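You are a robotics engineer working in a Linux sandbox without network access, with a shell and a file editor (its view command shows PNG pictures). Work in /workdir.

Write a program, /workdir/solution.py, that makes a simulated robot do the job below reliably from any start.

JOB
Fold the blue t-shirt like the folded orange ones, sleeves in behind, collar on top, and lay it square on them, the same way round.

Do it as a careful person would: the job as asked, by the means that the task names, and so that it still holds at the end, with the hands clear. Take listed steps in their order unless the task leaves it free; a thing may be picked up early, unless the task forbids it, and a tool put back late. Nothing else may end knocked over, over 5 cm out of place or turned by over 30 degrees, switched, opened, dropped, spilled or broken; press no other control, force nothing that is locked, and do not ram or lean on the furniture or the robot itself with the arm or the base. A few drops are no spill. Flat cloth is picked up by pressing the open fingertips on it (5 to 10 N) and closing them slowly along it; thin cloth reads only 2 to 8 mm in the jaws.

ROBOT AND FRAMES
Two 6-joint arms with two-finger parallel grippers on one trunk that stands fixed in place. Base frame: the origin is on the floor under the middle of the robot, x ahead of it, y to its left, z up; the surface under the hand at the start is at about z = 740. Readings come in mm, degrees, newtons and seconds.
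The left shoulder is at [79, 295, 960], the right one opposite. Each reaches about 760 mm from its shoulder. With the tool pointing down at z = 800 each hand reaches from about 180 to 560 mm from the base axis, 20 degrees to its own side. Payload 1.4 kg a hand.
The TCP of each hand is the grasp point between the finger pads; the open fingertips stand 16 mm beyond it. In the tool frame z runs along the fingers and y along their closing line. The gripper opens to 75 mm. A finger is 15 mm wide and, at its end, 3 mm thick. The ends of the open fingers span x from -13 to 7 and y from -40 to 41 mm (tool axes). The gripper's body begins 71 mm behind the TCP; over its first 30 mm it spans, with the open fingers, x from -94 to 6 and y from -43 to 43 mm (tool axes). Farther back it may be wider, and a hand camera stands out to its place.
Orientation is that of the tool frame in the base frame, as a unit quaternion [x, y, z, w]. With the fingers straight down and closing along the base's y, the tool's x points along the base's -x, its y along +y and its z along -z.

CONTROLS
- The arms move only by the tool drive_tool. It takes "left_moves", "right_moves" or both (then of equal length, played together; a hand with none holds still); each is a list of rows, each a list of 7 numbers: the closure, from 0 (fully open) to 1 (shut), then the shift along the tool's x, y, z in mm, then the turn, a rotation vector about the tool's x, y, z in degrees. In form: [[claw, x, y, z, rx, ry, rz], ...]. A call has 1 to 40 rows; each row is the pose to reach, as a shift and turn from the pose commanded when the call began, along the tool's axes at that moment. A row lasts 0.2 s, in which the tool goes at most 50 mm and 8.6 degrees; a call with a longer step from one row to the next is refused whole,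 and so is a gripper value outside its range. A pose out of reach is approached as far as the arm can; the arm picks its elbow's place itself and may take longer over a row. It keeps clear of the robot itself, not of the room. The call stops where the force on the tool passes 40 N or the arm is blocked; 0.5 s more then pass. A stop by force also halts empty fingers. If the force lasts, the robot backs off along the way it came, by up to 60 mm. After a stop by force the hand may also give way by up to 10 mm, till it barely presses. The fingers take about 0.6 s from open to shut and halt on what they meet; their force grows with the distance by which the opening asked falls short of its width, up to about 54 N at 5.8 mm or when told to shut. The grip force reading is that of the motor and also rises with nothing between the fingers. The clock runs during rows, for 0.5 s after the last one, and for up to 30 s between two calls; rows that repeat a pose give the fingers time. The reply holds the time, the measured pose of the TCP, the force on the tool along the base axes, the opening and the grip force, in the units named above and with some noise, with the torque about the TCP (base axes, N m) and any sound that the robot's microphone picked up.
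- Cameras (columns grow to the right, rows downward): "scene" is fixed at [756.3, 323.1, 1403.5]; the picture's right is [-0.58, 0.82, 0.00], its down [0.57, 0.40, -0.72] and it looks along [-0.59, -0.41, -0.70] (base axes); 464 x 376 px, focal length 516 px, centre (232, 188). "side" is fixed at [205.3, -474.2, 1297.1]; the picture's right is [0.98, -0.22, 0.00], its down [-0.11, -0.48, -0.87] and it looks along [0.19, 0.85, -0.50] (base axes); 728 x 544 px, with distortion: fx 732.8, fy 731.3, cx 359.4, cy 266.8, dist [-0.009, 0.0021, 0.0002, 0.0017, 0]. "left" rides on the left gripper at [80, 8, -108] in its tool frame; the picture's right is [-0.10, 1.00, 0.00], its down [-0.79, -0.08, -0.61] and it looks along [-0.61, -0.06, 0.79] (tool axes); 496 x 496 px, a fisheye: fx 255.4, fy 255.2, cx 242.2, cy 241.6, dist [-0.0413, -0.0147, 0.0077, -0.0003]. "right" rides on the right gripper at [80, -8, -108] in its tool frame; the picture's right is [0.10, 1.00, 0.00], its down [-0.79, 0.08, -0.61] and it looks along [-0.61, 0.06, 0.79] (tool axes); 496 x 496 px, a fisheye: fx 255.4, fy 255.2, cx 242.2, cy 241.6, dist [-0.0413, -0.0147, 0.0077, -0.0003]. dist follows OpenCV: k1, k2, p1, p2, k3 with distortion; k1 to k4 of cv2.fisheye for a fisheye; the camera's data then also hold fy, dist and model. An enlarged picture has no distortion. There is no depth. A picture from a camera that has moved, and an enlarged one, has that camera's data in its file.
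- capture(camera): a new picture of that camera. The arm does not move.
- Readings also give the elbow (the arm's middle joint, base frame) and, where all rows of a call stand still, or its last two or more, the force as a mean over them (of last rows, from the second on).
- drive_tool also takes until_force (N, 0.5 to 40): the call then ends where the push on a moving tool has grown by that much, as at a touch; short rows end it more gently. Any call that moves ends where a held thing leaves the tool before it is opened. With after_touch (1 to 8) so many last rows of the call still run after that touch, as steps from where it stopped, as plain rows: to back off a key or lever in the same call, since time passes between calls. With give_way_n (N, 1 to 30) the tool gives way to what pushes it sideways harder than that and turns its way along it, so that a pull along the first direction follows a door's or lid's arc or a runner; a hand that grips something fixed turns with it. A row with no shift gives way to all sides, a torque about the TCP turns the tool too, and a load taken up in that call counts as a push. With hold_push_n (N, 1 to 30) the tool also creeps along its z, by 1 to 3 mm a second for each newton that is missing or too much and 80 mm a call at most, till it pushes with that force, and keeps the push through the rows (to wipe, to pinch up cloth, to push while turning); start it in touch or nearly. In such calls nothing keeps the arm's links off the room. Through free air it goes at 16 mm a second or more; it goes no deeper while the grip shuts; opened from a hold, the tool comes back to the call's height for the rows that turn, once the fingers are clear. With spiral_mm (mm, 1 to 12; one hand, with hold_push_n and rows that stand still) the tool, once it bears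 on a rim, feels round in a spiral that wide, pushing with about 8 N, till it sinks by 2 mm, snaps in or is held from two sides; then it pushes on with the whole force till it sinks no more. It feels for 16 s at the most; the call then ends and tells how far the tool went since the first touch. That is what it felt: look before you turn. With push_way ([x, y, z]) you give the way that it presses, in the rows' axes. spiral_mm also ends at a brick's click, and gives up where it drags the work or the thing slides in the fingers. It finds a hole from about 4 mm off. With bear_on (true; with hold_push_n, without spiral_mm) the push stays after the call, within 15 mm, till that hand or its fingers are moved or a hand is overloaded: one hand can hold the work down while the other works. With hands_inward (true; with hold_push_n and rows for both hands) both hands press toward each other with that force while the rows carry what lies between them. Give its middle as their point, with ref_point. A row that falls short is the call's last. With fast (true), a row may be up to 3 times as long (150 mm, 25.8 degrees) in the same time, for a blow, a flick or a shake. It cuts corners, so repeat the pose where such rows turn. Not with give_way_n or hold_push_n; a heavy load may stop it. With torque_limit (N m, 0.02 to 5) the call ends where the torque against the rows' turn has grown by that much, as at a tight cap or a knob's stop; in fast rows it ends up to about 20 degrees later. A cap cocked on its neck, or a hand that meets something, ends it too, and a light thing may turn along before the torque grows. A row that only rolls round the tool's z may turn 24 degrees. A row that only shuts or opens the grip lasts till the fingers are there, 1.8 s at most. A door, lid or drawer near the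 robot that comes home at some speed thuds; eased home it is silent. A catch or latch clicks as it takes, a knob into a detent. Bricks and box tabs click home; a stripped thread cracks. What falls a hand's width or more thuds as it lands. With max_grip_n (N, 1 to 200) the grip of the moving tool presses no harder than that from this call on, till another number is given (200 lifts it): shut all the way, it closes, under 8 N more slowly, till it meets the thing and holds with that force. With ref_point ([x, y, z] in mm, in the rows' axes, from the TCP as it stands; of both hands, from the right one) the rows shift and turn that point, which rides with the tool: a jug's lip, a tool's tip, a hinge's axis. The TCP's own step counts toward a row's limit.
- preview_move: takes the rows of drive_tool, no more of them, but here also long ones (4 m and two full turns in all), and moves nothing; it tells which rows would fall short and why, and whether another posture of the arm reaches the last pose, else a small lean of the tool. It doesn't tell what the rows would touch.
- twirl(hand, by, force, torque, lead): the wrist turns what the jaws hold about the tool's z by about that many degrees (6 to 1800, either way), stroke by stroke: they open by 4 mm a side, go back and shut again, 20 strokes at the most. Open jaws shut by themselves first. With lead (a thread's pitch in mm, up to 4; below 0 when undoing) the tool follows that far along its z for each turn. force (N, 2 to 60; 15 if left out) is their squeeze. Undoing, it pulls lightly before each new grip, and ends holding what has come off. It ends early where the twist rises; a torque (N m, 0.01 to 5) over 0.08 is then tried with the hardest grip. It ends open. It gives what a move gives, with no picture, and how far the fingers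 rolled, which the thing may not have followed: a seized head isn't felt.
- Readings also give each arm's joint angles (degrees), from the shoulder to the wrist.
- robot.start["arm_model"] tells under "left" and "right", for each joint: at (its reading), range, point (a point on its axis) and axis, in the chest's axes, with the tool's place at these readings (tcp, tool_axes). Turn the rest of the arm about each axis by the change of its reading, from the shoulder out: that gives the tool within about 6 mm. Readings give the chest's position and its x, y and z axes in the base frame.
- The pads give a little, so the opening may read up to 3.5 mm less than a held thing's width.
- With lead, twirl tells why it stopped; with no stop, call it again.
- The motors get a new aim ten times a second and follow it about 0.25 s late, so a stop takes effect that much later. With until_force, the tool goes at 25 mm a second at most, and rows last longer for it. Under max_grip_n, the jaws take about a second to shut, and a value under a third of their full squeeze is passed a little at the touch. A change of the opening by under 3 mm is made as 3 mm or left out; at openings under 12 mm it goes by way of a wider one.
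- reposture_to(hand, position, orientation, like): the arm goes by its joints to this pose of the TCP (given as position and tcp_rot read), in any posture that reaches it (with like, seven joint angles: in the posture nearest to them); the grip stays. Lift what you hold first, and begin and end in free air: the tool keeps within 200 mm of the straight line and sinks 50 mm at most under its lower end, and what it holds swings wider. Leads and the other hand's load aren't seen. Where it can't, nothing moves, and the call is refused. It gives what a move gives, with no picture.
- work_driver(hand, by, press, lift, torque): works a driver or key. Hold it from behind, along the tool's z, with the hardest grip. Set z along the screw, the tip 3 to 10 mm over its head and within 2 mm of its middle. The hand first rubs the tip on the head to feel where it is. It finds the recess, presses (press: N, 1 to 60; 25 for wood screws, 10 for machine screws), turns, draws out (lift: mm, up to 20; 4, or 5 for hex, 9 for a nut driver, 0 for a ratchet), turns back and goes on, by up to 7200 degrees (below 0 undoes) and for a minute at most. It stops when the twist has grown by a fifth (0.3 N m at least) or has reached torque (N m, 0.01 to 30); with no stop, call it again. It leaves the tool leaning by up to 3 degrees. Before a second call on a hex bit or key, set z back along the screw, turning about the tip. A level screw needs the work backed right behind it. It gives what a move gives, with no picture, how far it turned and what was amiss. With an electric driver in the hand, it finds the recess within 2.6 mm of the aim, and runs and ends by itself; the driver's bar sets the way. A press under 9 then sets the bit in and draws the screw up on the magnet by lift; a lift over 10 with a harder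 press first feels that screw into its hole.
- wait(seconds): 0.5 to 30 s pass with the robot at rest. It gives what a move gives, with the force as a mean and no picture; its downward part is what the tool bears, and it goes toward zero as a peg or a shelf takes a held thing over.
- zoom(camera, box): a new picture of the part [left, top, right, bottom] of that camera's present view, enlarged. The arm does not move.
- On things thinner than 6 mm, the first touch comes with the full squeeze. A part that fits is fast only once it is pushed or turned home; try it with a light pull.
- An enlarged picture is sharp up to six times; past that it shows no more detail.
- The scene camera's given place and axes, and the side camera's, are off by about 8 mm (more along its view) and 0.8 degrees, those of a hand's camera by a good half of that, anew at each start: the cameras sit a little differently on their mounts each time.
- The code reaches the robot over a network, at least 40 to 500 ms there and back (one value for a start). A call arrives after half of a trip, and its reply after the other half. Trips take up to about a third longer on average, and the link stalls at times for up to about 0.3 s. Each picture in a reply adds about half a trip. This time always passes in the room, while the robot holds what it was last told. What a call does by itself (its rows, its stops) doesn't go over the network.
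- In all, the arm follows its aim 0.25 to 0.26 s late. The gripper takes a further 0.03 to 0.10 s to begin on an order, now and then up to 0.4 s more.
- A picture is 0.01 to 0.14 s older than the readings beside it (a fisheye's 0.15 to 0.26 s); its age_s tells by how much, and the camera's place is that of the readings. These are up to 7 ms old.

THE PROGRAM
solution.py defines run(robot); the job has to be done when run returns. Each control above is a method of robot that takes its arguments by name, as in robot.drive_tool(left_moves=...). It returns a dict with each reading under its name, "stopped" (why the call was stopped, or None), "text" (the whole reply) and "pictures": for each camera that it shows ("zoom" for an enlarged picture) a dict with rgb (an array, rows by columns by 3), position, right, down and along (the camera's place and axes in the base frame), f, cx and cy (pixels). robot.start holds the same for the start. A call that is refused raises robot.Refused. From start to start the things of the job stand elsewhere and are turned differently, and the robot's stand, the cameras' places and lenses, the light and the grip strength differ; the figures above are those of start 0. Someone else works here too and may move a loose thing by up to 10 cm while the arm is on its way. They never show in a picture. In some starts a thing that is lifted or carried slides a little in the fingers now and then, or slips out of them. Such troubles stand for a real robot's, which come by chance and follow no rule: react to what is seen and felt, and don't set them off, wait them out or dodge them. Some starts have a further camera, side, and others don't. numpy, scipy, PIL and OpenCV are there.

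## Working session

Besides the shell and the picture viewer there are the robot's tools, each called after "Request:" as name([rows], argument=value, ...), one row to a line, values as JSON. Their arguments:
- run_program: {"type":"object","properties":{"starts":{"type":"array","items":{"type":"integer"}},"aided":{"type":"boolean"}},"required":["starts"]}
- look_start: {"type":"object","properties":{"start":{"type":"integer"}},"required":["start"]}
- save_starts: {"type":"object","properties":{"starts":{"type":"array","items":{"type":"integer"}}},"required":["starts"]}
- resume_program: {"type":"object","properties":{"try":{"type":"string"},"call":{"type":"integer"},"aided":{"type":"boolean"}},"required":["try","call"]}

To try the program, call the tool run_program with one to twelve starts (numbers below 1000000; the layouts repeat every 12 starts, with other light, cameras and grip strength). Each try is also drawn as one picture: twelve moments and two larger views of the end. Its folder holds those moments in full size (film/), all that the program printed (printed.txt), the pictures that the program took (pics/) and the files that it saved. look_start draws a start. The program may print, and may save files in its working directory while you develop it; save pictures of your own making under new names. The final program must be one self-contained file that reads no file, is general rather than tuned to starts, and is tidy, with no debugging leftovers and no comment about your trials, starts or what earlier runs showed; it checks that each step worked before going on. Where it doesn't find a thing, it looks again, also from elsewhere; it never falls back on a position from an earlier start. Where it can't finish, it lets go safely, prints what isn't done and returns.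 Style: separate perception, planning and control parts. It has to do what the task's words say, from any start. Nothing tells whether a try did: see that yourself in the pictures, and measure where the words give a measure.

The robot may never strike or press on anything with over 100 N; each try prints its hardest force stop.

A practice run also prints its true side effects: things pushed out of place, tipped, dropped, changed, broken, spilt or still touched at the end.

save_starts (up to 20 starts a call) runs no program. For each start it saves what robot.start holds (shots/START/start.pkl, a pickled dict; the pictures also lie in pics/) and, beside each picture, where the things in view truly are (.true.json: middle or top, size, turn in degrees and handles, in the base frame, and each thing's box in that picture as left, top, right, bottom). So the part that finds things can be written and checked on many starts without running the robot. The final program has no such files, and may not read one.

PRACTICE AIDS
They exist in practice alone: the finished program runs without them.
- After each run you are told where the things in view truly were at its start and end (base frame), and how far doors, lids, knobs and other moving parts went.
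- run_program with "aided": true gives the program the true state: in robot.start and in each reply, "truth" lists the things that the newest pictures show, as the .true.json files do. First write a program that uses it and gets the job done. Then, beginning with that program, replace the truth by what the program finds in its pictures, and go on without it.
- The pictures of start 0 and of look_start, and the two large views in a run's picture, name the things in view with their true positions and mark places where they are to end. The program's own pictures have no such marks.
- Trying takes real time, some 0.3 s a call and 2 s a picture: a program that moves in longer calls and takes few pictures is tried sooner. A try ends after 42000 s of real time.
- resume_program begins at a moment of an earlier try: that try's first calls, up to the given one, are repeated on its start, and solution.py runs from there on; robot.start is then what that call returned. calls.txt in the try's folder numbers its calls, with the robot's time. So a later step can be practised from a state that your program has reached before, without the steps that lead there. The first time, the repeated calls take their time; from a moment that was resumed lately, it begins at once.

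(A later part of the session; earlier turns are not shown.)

View /tmp/m.png

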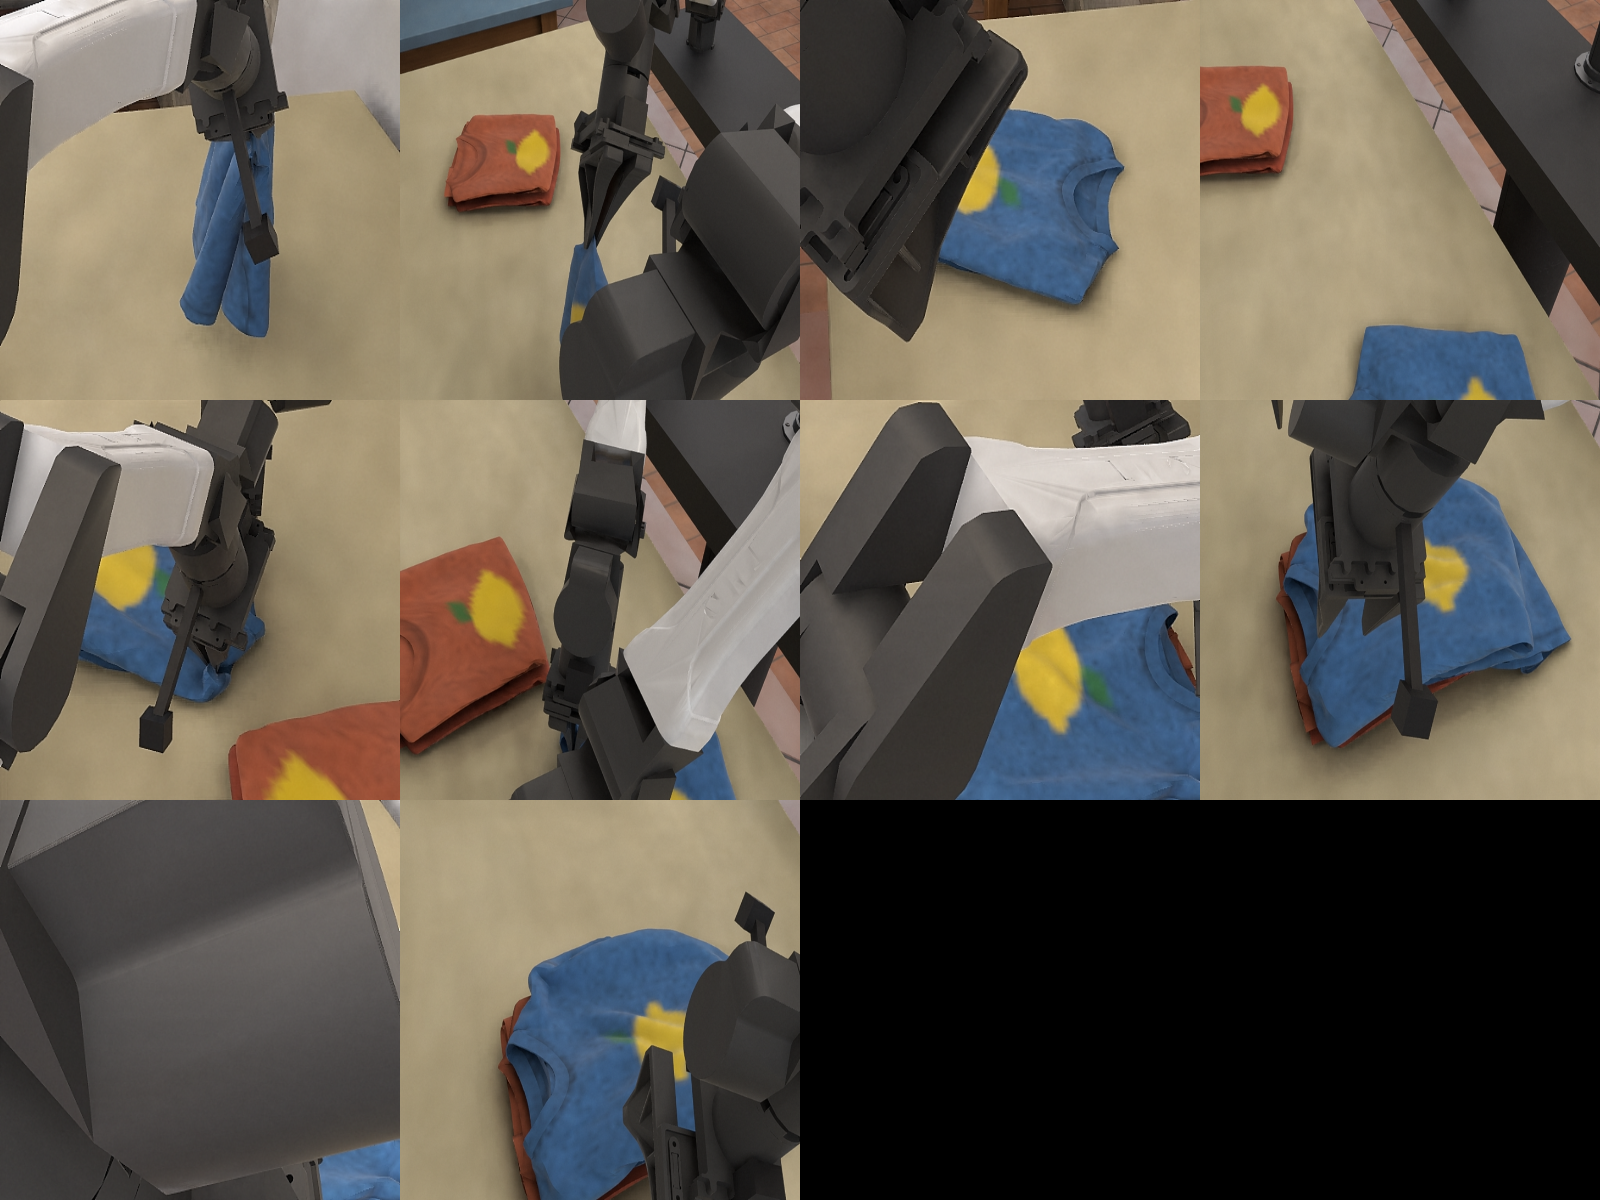

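```bash
cd /workdir && wc -l src/*.py && cat src/a_base.py
```

```text
   175 src/a_base.py
   297 src/b_vision.py
   114 src/c_survey.py
   147 src/c_tshirt.py
   281 src/d_plan.py
   238 src/e_legs.py
   172 src/f_pile.py
   380 src/f_steps.py
    97 src/g_control.py
   324 src/h_job.py
  2225 total
"""Fold the blue t-shirt like the orange ones and lay it square on their pile."""
import contextlib
import functools
import itertools
from dataclasses import dataclass, replace

import cv2
import numpy as np
from scipy import ndimage, sparse
from scipy.optimize import least_squares
from scipy.sparse.linalg import spsolve
from scipy.spatial.transform import Rotation

# Lengths are in mm and angles in degrees, in the base frame, unless said otherwise.
HANDS = ("left", "right")
SIDE = {"left": 1.0, "right": -1.0}
OTHER = {"left": "right", "right": "left"}
TABLE_Z = 740.0


class Failure(Exception):
    """A step of the job could not be done."""


# ======================================================================================
# Geometry and the arm's kinematics
# ======================================================================================

def unit(v):
    v = np.asarray(v, float)
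    return v / np.maximum(np.linalg.norm(v, axis=-1, keepdims=True), 1e-9)


def norm(v):
    return np.linalg.norm(v, axis=-1)


def heading(angle):
    return np.stack([np.cos(np.radians(angle)), np.sin(np.radians(angle))], -1)


def bearing(v):
    v = np.asarray(v)
    return np.degrees(np.arctan2(v[..., 1], v[..., 0]))


def wrap(angle, period=360.0):
    return (angle + period / 2) % period - period / 2


def left_of(v):
    return np.stack([-v[..., 1], v[..., 0]], -1)


def at_height(xy, height):
    """The points that lie `height` above the table at xy."""
    xy = np.asarray(xy, float)
    return np.stack(np.broadcast_arrays(xy[..., 0], xy[..., 1], TABLE_Z + height), -1)


def rot_about(axis, angle):
    i, j = (axis + 1) % 3, (axis + 2) % 3
    matrix = np.zeros(np.shape(angle) + (3, 3))
    matrix[..., axis, axis] = 1.0
    matrix[..., i, i] = matrix[..., j, j] = np.cos(np.radians(angle))
    matrix[..., j, i] = np.sin(np.radians(angle))
    matrix[..., i, j] = -matrix[..., j, i]
    return matrix


rot_x, rot_y, rot_z = (functools.partial(rot_about, axis) for axis in range(3))


def rot_vector(vector):
    return cv2.Rodrigues(np.radians(np.asarray(vector, float)))[0]


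def turn_between(first, second):
    """Rotation vector from one orientation to another, in the axes of the first."""
    return Rotation.from_matrix(first.T @ second).as_rotvec(degrees=True)


TOOL_DOWN = np.diag([-1.0, 1.0, -1.0])
FINGERTIP, OPENING = 16.0, 75.0
LINKS = np.array([[20.0, 0, 0], [0, 0, 264.0], [245.0, 0, 60.0], [0, 0, -74.0], [44.0, 0, 166.3 + FINGERTIP]])
JOINT_LOW = np.array([-148.0, -88.0, 33.0, -88.0, 2.0, -118.0])
JOINT_HIGH = np.array([173.0, 118.0, 175.0, 88.0, 178.0, 118.0])
JOINT_STIFFNESS = np.array([80.0, 80.0, 80.0, 10.0, 10.0, 10.0])  # N m per radian

# A hand's pose is six numbers: the fingertips' place, then `yaw`, `tilt` and `lean`. The fingers
# slope by `tilt` toward `yaw` and close across it; with no `lean` both tips are equally high.
YAW, TILT, LEAN = 3, 4, 5


def shoulder(hand):
    return np.array([60.0, 300.0 * SIDE[hand], 960.0])


def axes_of(pose):
    return rot_z(pose[..., YAW]) @ rot_x(pose[..., LEAN]) @ rot_y(-pose[..., TILT]) @ TOOL_DOWN


def outward(hand, places):
    return bearing(np.asarray(places)[..., :2] - shoulder(hand)[:2])


def natural_yaw(hand, place, yaw, limit=180.0):
    """The yaw, give or take full turns, that is nearest to the way the arm points, and at most `limit` off it."""
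    return outward(hand, place) + np.clip(wrap(yaw - outward(hand, place)), -limit, limit)


def pose_at(hand, q):
    tip, axes = tool_frame(hand, q)
    yaw, lean, tilt = Rotation.from_matrix(axes @ TOOL_DOWN).as_euler("ZXY", degrees=True)
    return np.r_[tip, natural_yaw(hand, tip, yaw), -tilt, lean]


def arm_chain(hand, q):
    """Places of shoulder, elbow, forearm end, wrist and fingertips, and the axes of the links that end there."""
    q = np.moveaxis(q, -1, 0)
    axes = [rot_z(-SIDE[hand] * q[0])]
    for angle in (q[1], q[2] - 90, q[3] - 90):
        axes.append(axes[-1] @ rot_y(angle))
    axes.append(axes[-1] @ rot_x(SIDE[hand] * (q[4] - 90)) @ rot_z(SIDE[hand] * q[5]) @ TOOL_DOWN)
    axes = np.stack(axes, -3)
    return shoulder(hand) + np.cumsum((axes @ LINKS[..., None])[..., 0], -2), axes


def tool_frame(hand, q):
    points, axes = arm_chain(hand, q)
    return points[..., -1, :], axes[..., -1, :, :]


def joints_for(hand, pose):
    """Joint angles that give these poses; where the arm is too short, its elbow is overstretched."""
    axes = axes_of(pose)
    wrist = pose[..., :3] - axes @ LINKS[4] - shoulder(hand)
    azimuth = bearing(wrist)
    m = rot_z(-azimuth) @ axes @ TOOL_DOWN
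    pitch = np.arctan2(m[..., 0, 2], m[..., 2, 2])
    out = norm(wrist[..., :2]) - LINKS[0, 0] - LINKS[3, 2] * np.sin(pitch)
    up = wrist[..., 2] - LINKS[3, 2] * np.cos(pitch)
    upper_arm, forearm = norm(LINKS[1:3])
    cosine = (out ** 2 + up ** 2 - upper_arm ** 2 - forearm ** 2) / (2 * upper_arm * forearm)
    bend = np.arccos(np.clip(cosine, -1, 0.99)) - np.clip(2 * (cosine - 0.99), 0, 1.5)
    lean = np.arctan2(out, up) - np.arctan2(forearm * np.sin(bend), upper_arm + forearm * np.cos(bend))
    elbow = bend + np.arctan2(LINKS[2, 2], LINKS[2, 0])
    swing, roll = -np.arcsin(np.clip(m[..., 1, 2], -1, 1)), np.arctan2(m[..., 1, 0], m[..., 1, 1])
    q = np.degrees(np.stack([-np.radians(azimuth), lean, elbow, pitch - lean - elbow, swing, roll], -1))
    return wrap(q * [SIDE[hand], 1, 1, 1, SIDE[hand], SIDE[hand]] + [0, 0, 0, 180, 90, 0])


def joint_margins(q):
    """How many degrees each joint keeps from its ends, and the elbow from being stretched."""
    return np.minimum(q - JOINT_LOW, JOINT_HIGH - q)


def bent_joints(hand, q, offsets):
    """Where the links stand when the motors read q: off by `offsets` and sagging a little."""
    points, _ = arm_chain(hand, q)
    out = (points - shoulder(hand))[:, :2] @ heading(-SIDE[hand] * q[0])
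    wrist_load = out[3:].mean()
    sag = [0.0, 0.5e-3 * (out[1] + 2 * wrist_load - 3 * out[0]),
           0.7e-3 * (wrist_load - out[1]), 2.0e-3 * (wrist_load - out[2]), 0.0, 0.0]
    return q + offsets + sag


def yielding(hand, q, push):
    """By how much the soft joints must be overdriven for the fingertips to push down with `push` (N)."""
    points, axes = arm_chain(hand, q)
    pitch = axes[..., 0, :, 1]
    turns = np.stack([0 * pitch, pitch, pitch, pitch, SIDE[hand] * axes[..., 3, :, 0],
                      -SIDE[hand] * axes[..., 4, :, 2]], -2)
    levers = points[..., 4:, :] - points[..., [0, 0, 1, 2, 3, 3], :]
    return np.degrees((np.cross(levers, [0, 0, -push]) * turns).sum(-1) / 1000.0 / JOINT_STIFFNESS)
```

```bash
cd /workdir && cat src/e_legs.py src/f_pile.py
```

```text
# ======================================================================================
# Planning: the legs of looking, pinching, carrying and letting go
# ======================================================================================

QUICK, BRISK, GENTLE, CREEP = 470.0, 235.0, 120.0, 47.0  # mm per second
WIDE, NARROW = 75.0, 55.0  # openings for pinching a corner and a fold
GRIP = NARROW / 2  # cloth that a pinch takes up on either side
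RUN_UP = 32.0  # how far from the pile a pushing hand comes down
TAUT = 10.0  # by so much the soft arms are told to spread beyond the cloth between them
FOLDED_LENGTH = 241.0
HALF_HANG = FOLDED_LENGTH - GRIP
SWEEP = [(25, -15, 80, 85, 90, 0), (5, -10, 85, 80, 70, 35), (10, 30, 60, 72, 90, -35), (-10, 15, 95, 55, 110, 0),
         (-60, -14, 85, 85, 90, -15), (35, 5, 85, 78, 100, 20)]  # joint angles from which to see the whole table


def survey_pose(hand, target):
    """High up and tipped so that the hand's camera has a clear view of the table toward `target`."""
    turn = min(-SIDE[hand] * outward(hand, target), 34.0)
    return pose_at(hand, np.array([turn, -16.0, 85.0, 85.0, 90.0, 0.0]))


def parked(hand):
    """Out of the other arm's way."""
    return survey_pose(hand, shoulder(hand)[:2] + heading(15 * SIDE[hand]))


def overlook_pose(space, hand, target):
    """The pose from which the hand's camera sees all round `target` clear of the fingers, and most steeply."""
    way = outward(hand, target)
    radii, heights, tilts = (a.ravel() for a in np.meshgrid(np.arange(150, 620, 25), np.arange(180, 470, 40),
                                                            np.arange(0, 61, 10)))
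    poses = sloping(hand, at_height(shoulder(hand)[:2] + radii[:, None] * heading(way), heights), way, tilts, 0)
    (seat, lens), axes = space.calibration.mounts[hand], axes_of(poses)
    lenses = (poses[:, :3] + axes @ seat)[:, None]
    rays = at_height(Rectangle(target, way, 350, 350).corners(), PILE_HEIGHT) - lenses
    seen = rays @ axes @ lens
    down = np.degrees(np.arctan2(seen[..., 1], seen[..., 2]))
    at_shelf = lenses + rays * (SHELF_HIGH[2] - lenses[..., 2:]) / rays[..., 2:]
    behind_shelf = np.minimum(SHELF_HIGH - at_shelf, at_shelf - SHELF_LOW)[..., :2].min(-1)
    costs = (np.maximum(abs(down + 28) - 20, 0).max(1) + 10 * unit(rays.mean(1))[:, 2]
             + np.maximum(behind_shelf, 0).max(1) / 4 + np.maximum(6 - space.room(hand, poses)[0].min(-1), 0) ** 2)
    return poses[costs.argmin()]


@dataclass
class Span:
    """The line between the hands, or many such: its middle, the way it faces, its length and the hands' yaws on it."""
    middle: np.ndarray
    angle: float
    gap: float
    yaws: tuple = (0.0, 0.0)
    limit: float = 105.0  # how far a hand's yaw follows the line, from the way its arm points
    floor: float = 0.0  # the height of what lies under it
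    tilts: tuple = (0.0, 0.0)  # of the hands, as they pinched

    @classmethod
    def between(cls, left, right):
        return cls((left + right) / 2, bearing(left - right) - 90, norm(left - right))

    @classmethod
    def held_by(cls, poses):
        span = cls.between(*(poses[hand][:2] for hand in HANDS))
        return replace(span, yaws=tuple(poses[hand][YAW] - span.angle for hand in HANDS),
                       tilts=tuple(poses[hand][TILT] for hand in HANDS))

    def place(self, hand, ahead=0.0):
        out = heading(self.angle)
        return self.middle + ahead * out + SIDE[hand] * self.gap / 2 * left_of(out)

    def moved(self, ahead=0.0, wider=0.0):
        return replace(self, middle=self.middle + ahead * heading(self.angle), gap=self.gap + wider)

    def pick(self, index):
        return replace(self, middle=self.middle[index], angle=self.angle[index])

    def poses(self, space, height):
        places = [self.place(hand) for hand in HANDS]
        yaws = [natural_yaw(hand, place, self.angle + yaw, self.limit) for hand, place, yaw in zip(HANDS, places, self.yaws)]
        if self.gap < CLOSE_GAP:
            return space.settle_both(places, self.floor + height, yaws, self.tilts)
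        return {hand: space.settle(hand, place, self.floor + height, yaw) for hand, place, yaw in zip(HANDS, places, yaws)}


def withdrawn(hand, pose, rise):
    """Higher by `rise`, and nearer to the shoulder if the arm is stretched."""
    out = pose[:2] - shoulder(hand)[:2]
    return pose + np.r_[-unit(out) * np.clip(norm(out) - 480, 0, rise), rise, 0, 0, 0]


def add_touch(route, poses, width, hover=100.0):
    """Down onto the cloth with open jaws, and press."""
    route.jaws(poses, width)
    route.move({hand: lifted(pose, hover) for hand, pose in poses.items()}, QUICK)
    route.move({hand: lifted(pose, 30) for hand, pose in poses.items()}, BRISK)
    route.move(poses, CREEP, exact=True)
    for share in (0.5, 1.0):
        route.jaws(poses, width, share * PINCH_FORCE)
        route.pause(1)


def add_pinch(route, poses, width, slide=(0.0, 0.0)):
    """Press and shut, sliding by `slide` to end at the poses. A hand that reaches over the other comes down first."""
    slide = np.r_[slide, 0, 0, 0, 0]
    starts = {hand: pose - slide for hand, pose in poses.items()}
    if len(poses) > 1 and arms_gap(*(route.space.room(hand, starts[hand])[1] for hand in HANDS)) < 45:
        near, far = sorted(HANDS, key=lambda hand: poses[hand][0])
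        aside = starts[near] + [-10, 120 * SIDE[near], 0, 0, 0, 0]
        route.jaws(HANDS, width)
        route.move({near: lifted(aside, 130), far: lifted(starts[far], 150)}, QUICK)
        route.move({near: lifted(aside, 60), far: lifted(starts[far], 100)}, BRISK)
        add_touch(route, {far: starts[far]}, width)
        add_touch(route, {near: starts[near]}, width, 45.0)
    else:
        add_touch(route, starts, width)
    for step in range(5):
        route.jaws(poses, width * (1 - step / 4), PINCH_FORCE + 0.5 * (step % 2))
        route.move({hand: pose + slide * min(step + 1, 4) / 4 for hand, pose in starts.items()}, exact=True)
    route.pause(1)
    route.jaws(poses, 0.0)


def add_lift(route, height, wider=-4.0):
    """Straight up with what both hands have pinched."""
    route.shift(HANDS, [0, 0, 60], BRISK)
    held = replace(Span.held_by({hand: route.end(hand) for hand in HANDS}), limit=180.0)
    route.move(held.moved(wider=wider).poses(route.space, height), BRISK)


def add_carry(route, span, height, speed):
    """Bring what both hands have lifted to `span`, turning it on the way."""
    start, low = Span.held_by({hand: route.end(hand) for hand in HANDS}), route.end("left")[2] - TABLE_Z
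    end = Span.held_by(span.poses(route.space, height))
    turn = wrap(end.angle - start.angle)
    rolls = np.add(end.yaws, end.angle) - np.add(start.yaws, start.angle) - turn
    for share in (0.25, 0.5, 0.75, 1.0):
        now = Span(start.middle + share * (span.middle - start.middle), start.angle + share * turn,
                   span.gap, start.yaws + share * rolls, 180.0, 0.0, start.tilts + share * np.subtract(end.tilts, start.tilts))
        route.move(now.poses(route.space, low + (span.floor + height - low) * min(1.5 * share, 1)), speed)


def add_shakes(route, span, height, count=2):
    here = span.poses(route.space, height)
    for ahead in (55, -55) * count:
        route.move({hand: placed(here[hand], span.place(hand, ahead), height) for hand in HANDS}, 600.0)


def add_lay(route, span, travel, hang, rest, clearance=40.0):
    """Let the hanging cloth's end touch down `travel` ahead of `span`, draw it out from there and let go."""
    way = np.sign(travel)
    route.move(span.moved(travel).poses(route.space, hang + clearance), 1.5 * BRISK)
    route.pause(2)
    for ahead, height, speed in ((travel, hang, 200), (travel - 80 * way, hang - 50, 200), (55 * way, 50, 215), (0, rest, GENTLE)):
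        route.move(span.moved(ahead).poses(route.space, height), speed)
    add_release(route, HANDS, -way * heading(span.angle))


def add_tuck(route, span, way):
    """Raise the pinched fold toward the body, which lies `way` of it, till the wing hangs; then lay it on the wing."""
    for ahead, height, speed in ((23, 75, BRISK), (73, 140, BRISK), (148, 170, BRISK), (148, 170, 0), (148, 130, BRISK),
                                 (48, 48, 190), (-2, 10, GENTLE)):
        if speed:
            route.move(span.moved(way * ahead, 12).poses(route.space, height), speed)
        else:
            route.pause(2)
    add_release(route, HANDS, -way * heading(span.angle))


def add_halving(route, lay):
    """Lift the strip by its middle and lay it down doubled."""
    add_lift(route, HALF_HANG - 10, TAUT)
    add_carry(route, lay.span.moved(lay.travel), HALF_HANG + 40, BRISK)
    add_lay(route, lay.span, lay.travel, HALF_HANG, 15)


def add_stacking(route, held, lay, hang):
    """Peel the folded shirt off the table by its fold, and lay it on the pile, its collar first."""
    for ahead, height in ((15, 55), (70, 130), (130, hang - 15)):
        route.move(held.moved(ahead, TAUT).poses(route.space, height), BRISK)
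    add_carry(route, lay.span.moved(lay.travel - 20), hang + 25, BRISK)
    add_lay(route, lay.span, lay.travel, hang, 15, 15)


def backed(pose):
    """The pose of a shoving hand before it meets the pile."""
    return pose + np.concatenate([RUN_UP * heading(pose[..., YAW]), 0 * pose[..., 2:]], -1)


def add_probe(route, hand, pose, width):
    """One hand comes down beside the pile and presses on the table."""
    route.jaws([hand], width)
    route.move({hand: route.space.settle(hand, pose[:2], 130, pose[YAW]), OTHER[hand]: parked(OTHER[hand])}, QUICK)
    add_touch(route, {hand: pose}, width, 45.0)


def add_shove(route, hand, poses):
    """The fingers skim the table, push the pile's lowest shirt through the poses and draw back."""
    route.move({hand: backed(poses[0])}, CREEP, exact=True)
    for pose in poses:
        route.move({hand: pose}, 70.0, exact=True)
    route.pause(2)
    last = backed(poses[-1]) + [0, 0, 0, 0, 6, 0]
    route.move({hand: lifted(last, 10)}, GENTLE)
    route.move({hand: route.space.settle(hand, last[:2], 130, last[YAW])}, BRISK)


def add_tow(route, hand, stops):
    """Draw the pinched edge through `stops`, each a place, a height and the way in which the edge then leads."""
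    yaw = route.end(hand)[YAW] - stops[0][2]
    for place, height, way in stops[1:]:
        route.move({hand: route.space.settle(hand, place, height, natural_yaw(hand, place, yaw + way, 105))}, 140.0)
    add_release(route, [hand], heading(stops[-1][2]))


def add_release(route, hands, away, width=40.0, sweep=35.0):
    """Open so that the inner finger stays put, and stroke the held edge down with it."""
    for opening, slide in ((0.0, width / 4), (width / 2, width / 4), (width, 0.0)):
        route.jaws(hands, opening)
        route.shift(hands, np.r_[slide * away, 0])
    route.shift(hands, np.r_[sweep * away, 0], 2 * CREEP)
    route.shift(hands, [0, 0, 30], BRISK)
    route.move({hand: withdrawn(hand, route.end(hand), 60) for hand in hands}, 1.5 * BRISK)


def add_lowering(route, hand, span):
    """One hand, alone with the hanging shirt, draws it down along the span so that each hand can reach one end."""
    route.jaws([OTHER[hand]], OPENING)
    route.move({OTHER[hand]: parked(OTHER[hand])}, QUICK)
    far, near = span.place(OTHER[hand], 70), span.place(hand, 70)
    for place, height, speed in ((route.end(hand)[:2], 400, BRISK), (far, 470, BRISK), (far, 400, BRISK),
                                 (near + 40 * unit(far - near), 60, BRISK), (near, 25, GENTLE)):
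        out = place - shoulder(hand)[:2]
        place = shoulder(hand)[:2] + unit(out) * np.clip(norm(out), 280, 590)
        route.move({hand: route.space.settle(hand, place, height, natural_yaw(hand, place, route.end(hand)[YAW], 30))}, speed)
    route.jaws([hand], OPENING)
    route.pause(2)
    route.move({hand: withdrawn(hand, route.end(hand), 100)}, BRISK)


# ======================================================================================
# Planning: pushing the pile to where both hands reach over it, and back
# ======================================================================================

FINGER_FACE, SHOVE_LAG = 7.0, 12.0  # from the fingertips' middle to their flat side; how far they trail when pushing
FRICTION_RADII = np.array([75.0, 115.0])  # between which the pile's friction on the table acts
TIP_STROKE = 110.0  # how far a single tip may push before the next look


def cheapest(costs, extra, limit=200):
    """The index at which the costs, with an `extra` cost that is dear to reckon, are least, and that total."""
    best = (int(np.argmin(costs)), np.inf)
    for index in np.argsort(costs)[:limit]:
        if costs[index] >= best[1]:
            break
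        best = min(best, (index, costs[index] + extra(index)), key=lambda found: found[1])
    return best


def overhang(table, points, margin=10.0):
    return (np.maximum(table.outside(points) + margin, 0) / 50) ** 2


def crowding(boxes, other, margin=25.0):
    corners = other.corners().reshape(4, *[1] * np.ndim(boxes.angle), 2)
    gap = np.minimum(other.outside(boxes.corners()).min(0), boxes.outside(corners).min(0))
    return (np.maximum(margin - np.minimum(gap, other.outside(boxes.centre)), 0) / 16) ** 2


def misplacement(boxes, home):
    """One where the boxes are as far from home as they may be left."""
    return np.hypot(norm(boxes.centre - home.centre) / 28, wrap(boxes.angle - home.angle) / 17)


def leading_with(box, turn):
    """The box as it is moved: its length runs toward the edge that lies `turn` (quarter turns, in degrees) from its top."""
    sides = (box.width, box.length) if turn % 180 else (box.length, box.width)
    return Rectangle(box.centre, box.angle + turn, *sides)


def shoved(box, drift, bend, run):
    """Where a box gets to on an arc that sets off `drift` beside its length and curves by `bend` radians a mm."""
    turn = np.degrees(bend * run)
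    chord = run * np.sinc(turn / 360)
    return replace(box, centre=box.centre + chord[..., None] * heading(box.angle + drift + turn / 2), angle=box.angle + turn)


def push_offsets(box, drift, bend):
    """Between which places, left of its rear side's middle, a push has to act for the box to follow that arc."""
    return -np.multiply.outer(FRICTION_RADII ** 2, bend) - box.length / 2 * np.sin(np.radians(drift))


@dataclass(frozen=True)
class Pusher:
    """A way to push: with both fingers, which steer, or with a single leaning tip, which reaches farther."""
    hand: str
    width: float
    tilt: float
    lean: float
    cost: float

    def poses(self, places, ways):
        yaws = natural_yaw(self.hand, places, ways + 180)
        off = outward(self.hand, places) - yaws
        if self.lean:
            yaws = yaws + np.sign(off) * np.clip(abs(off) - 105, 0, 35)
        return np.stack(np.broadcast_arrays(*np.moveaxis(at_height(places, 0.0), -1, 0), yaws, self.tilt,
                                            self.lean * np.sign(off)), -1)

    @functools.lru_cache(None)
    def reach(self, calibration):
        return Reach(Space(calibration), self.hand, lambda places, ways: [self.poses(places, ways)])


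PUSHERS = [Pusher(hand, *kind) for hand in HANDS for kind in
           ((OPENING, -14, 0, 0.0), (OPENING, -8, 0, 0.4), (0, -12, 10, 1.0), (0, -12, 22, 1.5), (0, -12, 33, 3.0))]


@dataclass
class Shove:
    """A push on the side of the pile that `turn` leads away from, `offset` left of its middle."""
    pile: Rectangle
    turn: float
    pusher: Pusher
    offset: float
    drift: float
    bend: float
    run: float

    def _after(self, run):
        return shoved(leading_with(self.pile, self.turn), self.drift, self.bend, run)

    @property
    def stroke(self):
        return self.run / np.ceil(self.run / TIP_STROKE) if self.pusher.lean else self.run

    @property
    def goal(self):
        return leading_with(self._after(self.run), -self.turn)

    @property
    def end(self):
        return leading_with(self._after(self.stroke), -self.turn)

    @property
    def poses(self):
        boxes = self._after(np.linspace(0, self.stroke + SHOVE_LAG, int(self.stroke / 40) + 2))
        return self.pusher.poses(boxes.point(-boxes.length / 2 - FINGER_FACE, self.offset), boxes.angle)


class PileMover:
    """Finds a short series of pushes that leaves the pile well placed."""

    DRIFT, BEND, RUN = np.meshgrid(np.arange(-18.0, 19, 6), np.linspace(-1 / 180, 1 / 180, 15), np.arange(0.0, 620, 15))

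    def __init__(self, calibration):
        self.calibration = calibration

    def _efforts(self, pile, turn, garment):
        """Where each arc takes the pile and what it costs, and a function that gives the shove along one of them."""
        boxes = shoved(leading_with(pile, turn), self.DRIFT, self.BEND, self.RUN)
        acts = push_offsets(boxes, self.DRIFT[..., :1], self.BEND[..., :1])
        ways = [(pusher, acts.mean(0) + shift) for pusher in PUSHERS for shift in ((0,) if pusher.lean else (-22, 0, 22))]
        costs = np.full((len(ways), *self.RUN.shape), np.inf)
        for cost, (pusher, offset) in zip(costs, ways):
            reach, first = pusher.reach(self.calibration), boxes.pick(np.s_[:, :, :1])
            landing = first.point(-boxes.length / 2 - FINGER_FACE - RUN_UP, offset[..., None])
            start = reach.cost(landing, first.angle) + (100 * (garment.outside(landing) < 45) if garment else 0)
            start += 100 * (abs(offset) > boxes.width / 2 - 25 - pusher.width / 2)
            if start.min() < 1.5:
                room = np.maximum(reach.cost(boxes.point(-boxes.length / 2, offset[..., None]), boxes.angle), start)
                room = np.maximum.accumulate(room, -1)
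                steering = 0.3 * self.RUN / TIP_STROKE if pusher.lean else (((acts - offset) / 30) ** 4).max(0)
                cost[:] = np.where(room < 1.5, room + pusher.cost + steering, np.inf)
        trouble = 20 * overhang(self.calibration.table, boxes.corners(), 0).sum(0) + (crowding(boxes, garment) if garment else 0)
        efforts = (costs.min(0) + np.maximum.accumulate(trouble, -1) - trouble[..., :1] + np.where(self.RUN, 0.7, np.inf)
                   + self.RUN / 300 + (self.DRIFT / 20) ** 2 + (self.BEND * 200) ** 2)

        def shove(index):
            arc = np.unravel_index(index, self.RUN.shape)
            pusher, offset = ways[costs[(slice(None), *arc)].argmin()]
            return Shove(pile, turn, pusher, offset[arc[:2]][0], self.DRIFT[arc], self.BEND[arc], self.RUN[arc])

        ends = leading_with(boxes, -turn)
        return replace(ends, centre=ends.centre.reshape(-1, 2), angle=ends.angle.ravel()), efforts.ravel(), shove

    def plan(self, pile, goal_cost, garment=None, depth=2, extra=lambda end: 0.0):
        """The least cost of pushes and of where they leave the pile, with an `extra` cost of that place; and the pushes."""
        series = [(goal_cost(pile).item(), 0.0, pile, [])]
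        front = series[:]
        for _ in range(depth):
            front = sorted((longer for old in front for longer in self._extended(*old[1:], goal_cost, garment, 200 // len(front))),
                           key=lambda found: found[0])
            series, front = series + front, front[:1] + front[1::len(front) // 24 + 1]
        index, cost = cheapest(np.array([found[0] for found in series]), lambda i: extra(series[i][2]), 150)
        return cost, series[index][3]

    def _extended(self, spent, pile, shoves, goal_cost, garment, count):
        """The best ways to go on with one more push on each side, no two of which end alike."""
        for turn in (90, -90, 0, 180):
            ends, efforts, shove = self._efforts(pile, turn, garment)
            arcs = np.nonzero(efforts < 12)[0]
            totals = spent + efforts[arcs] + goal_cost(ends.pick(arcs))
            order = np.argsort(totals)
            cells = np.round(np.c_[ends.centre[arcs] / 25, ends.angle[arcs] / 8])[order]
            for k in order[np.sort(np.unique(cells, axis=0, return_index=True)[1])[:count]]:
                yield totals[k], spent + efforts[arcs[k]], ends.pick(arcs[k]), shoves + [shove(arcs[k])]

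    def homing(self, pile, home, garment=None, depth=2):
        return self.plan(pile, lambda piles: 2.5 * misplacement(piles, home) ** 2, garment, depth)
```

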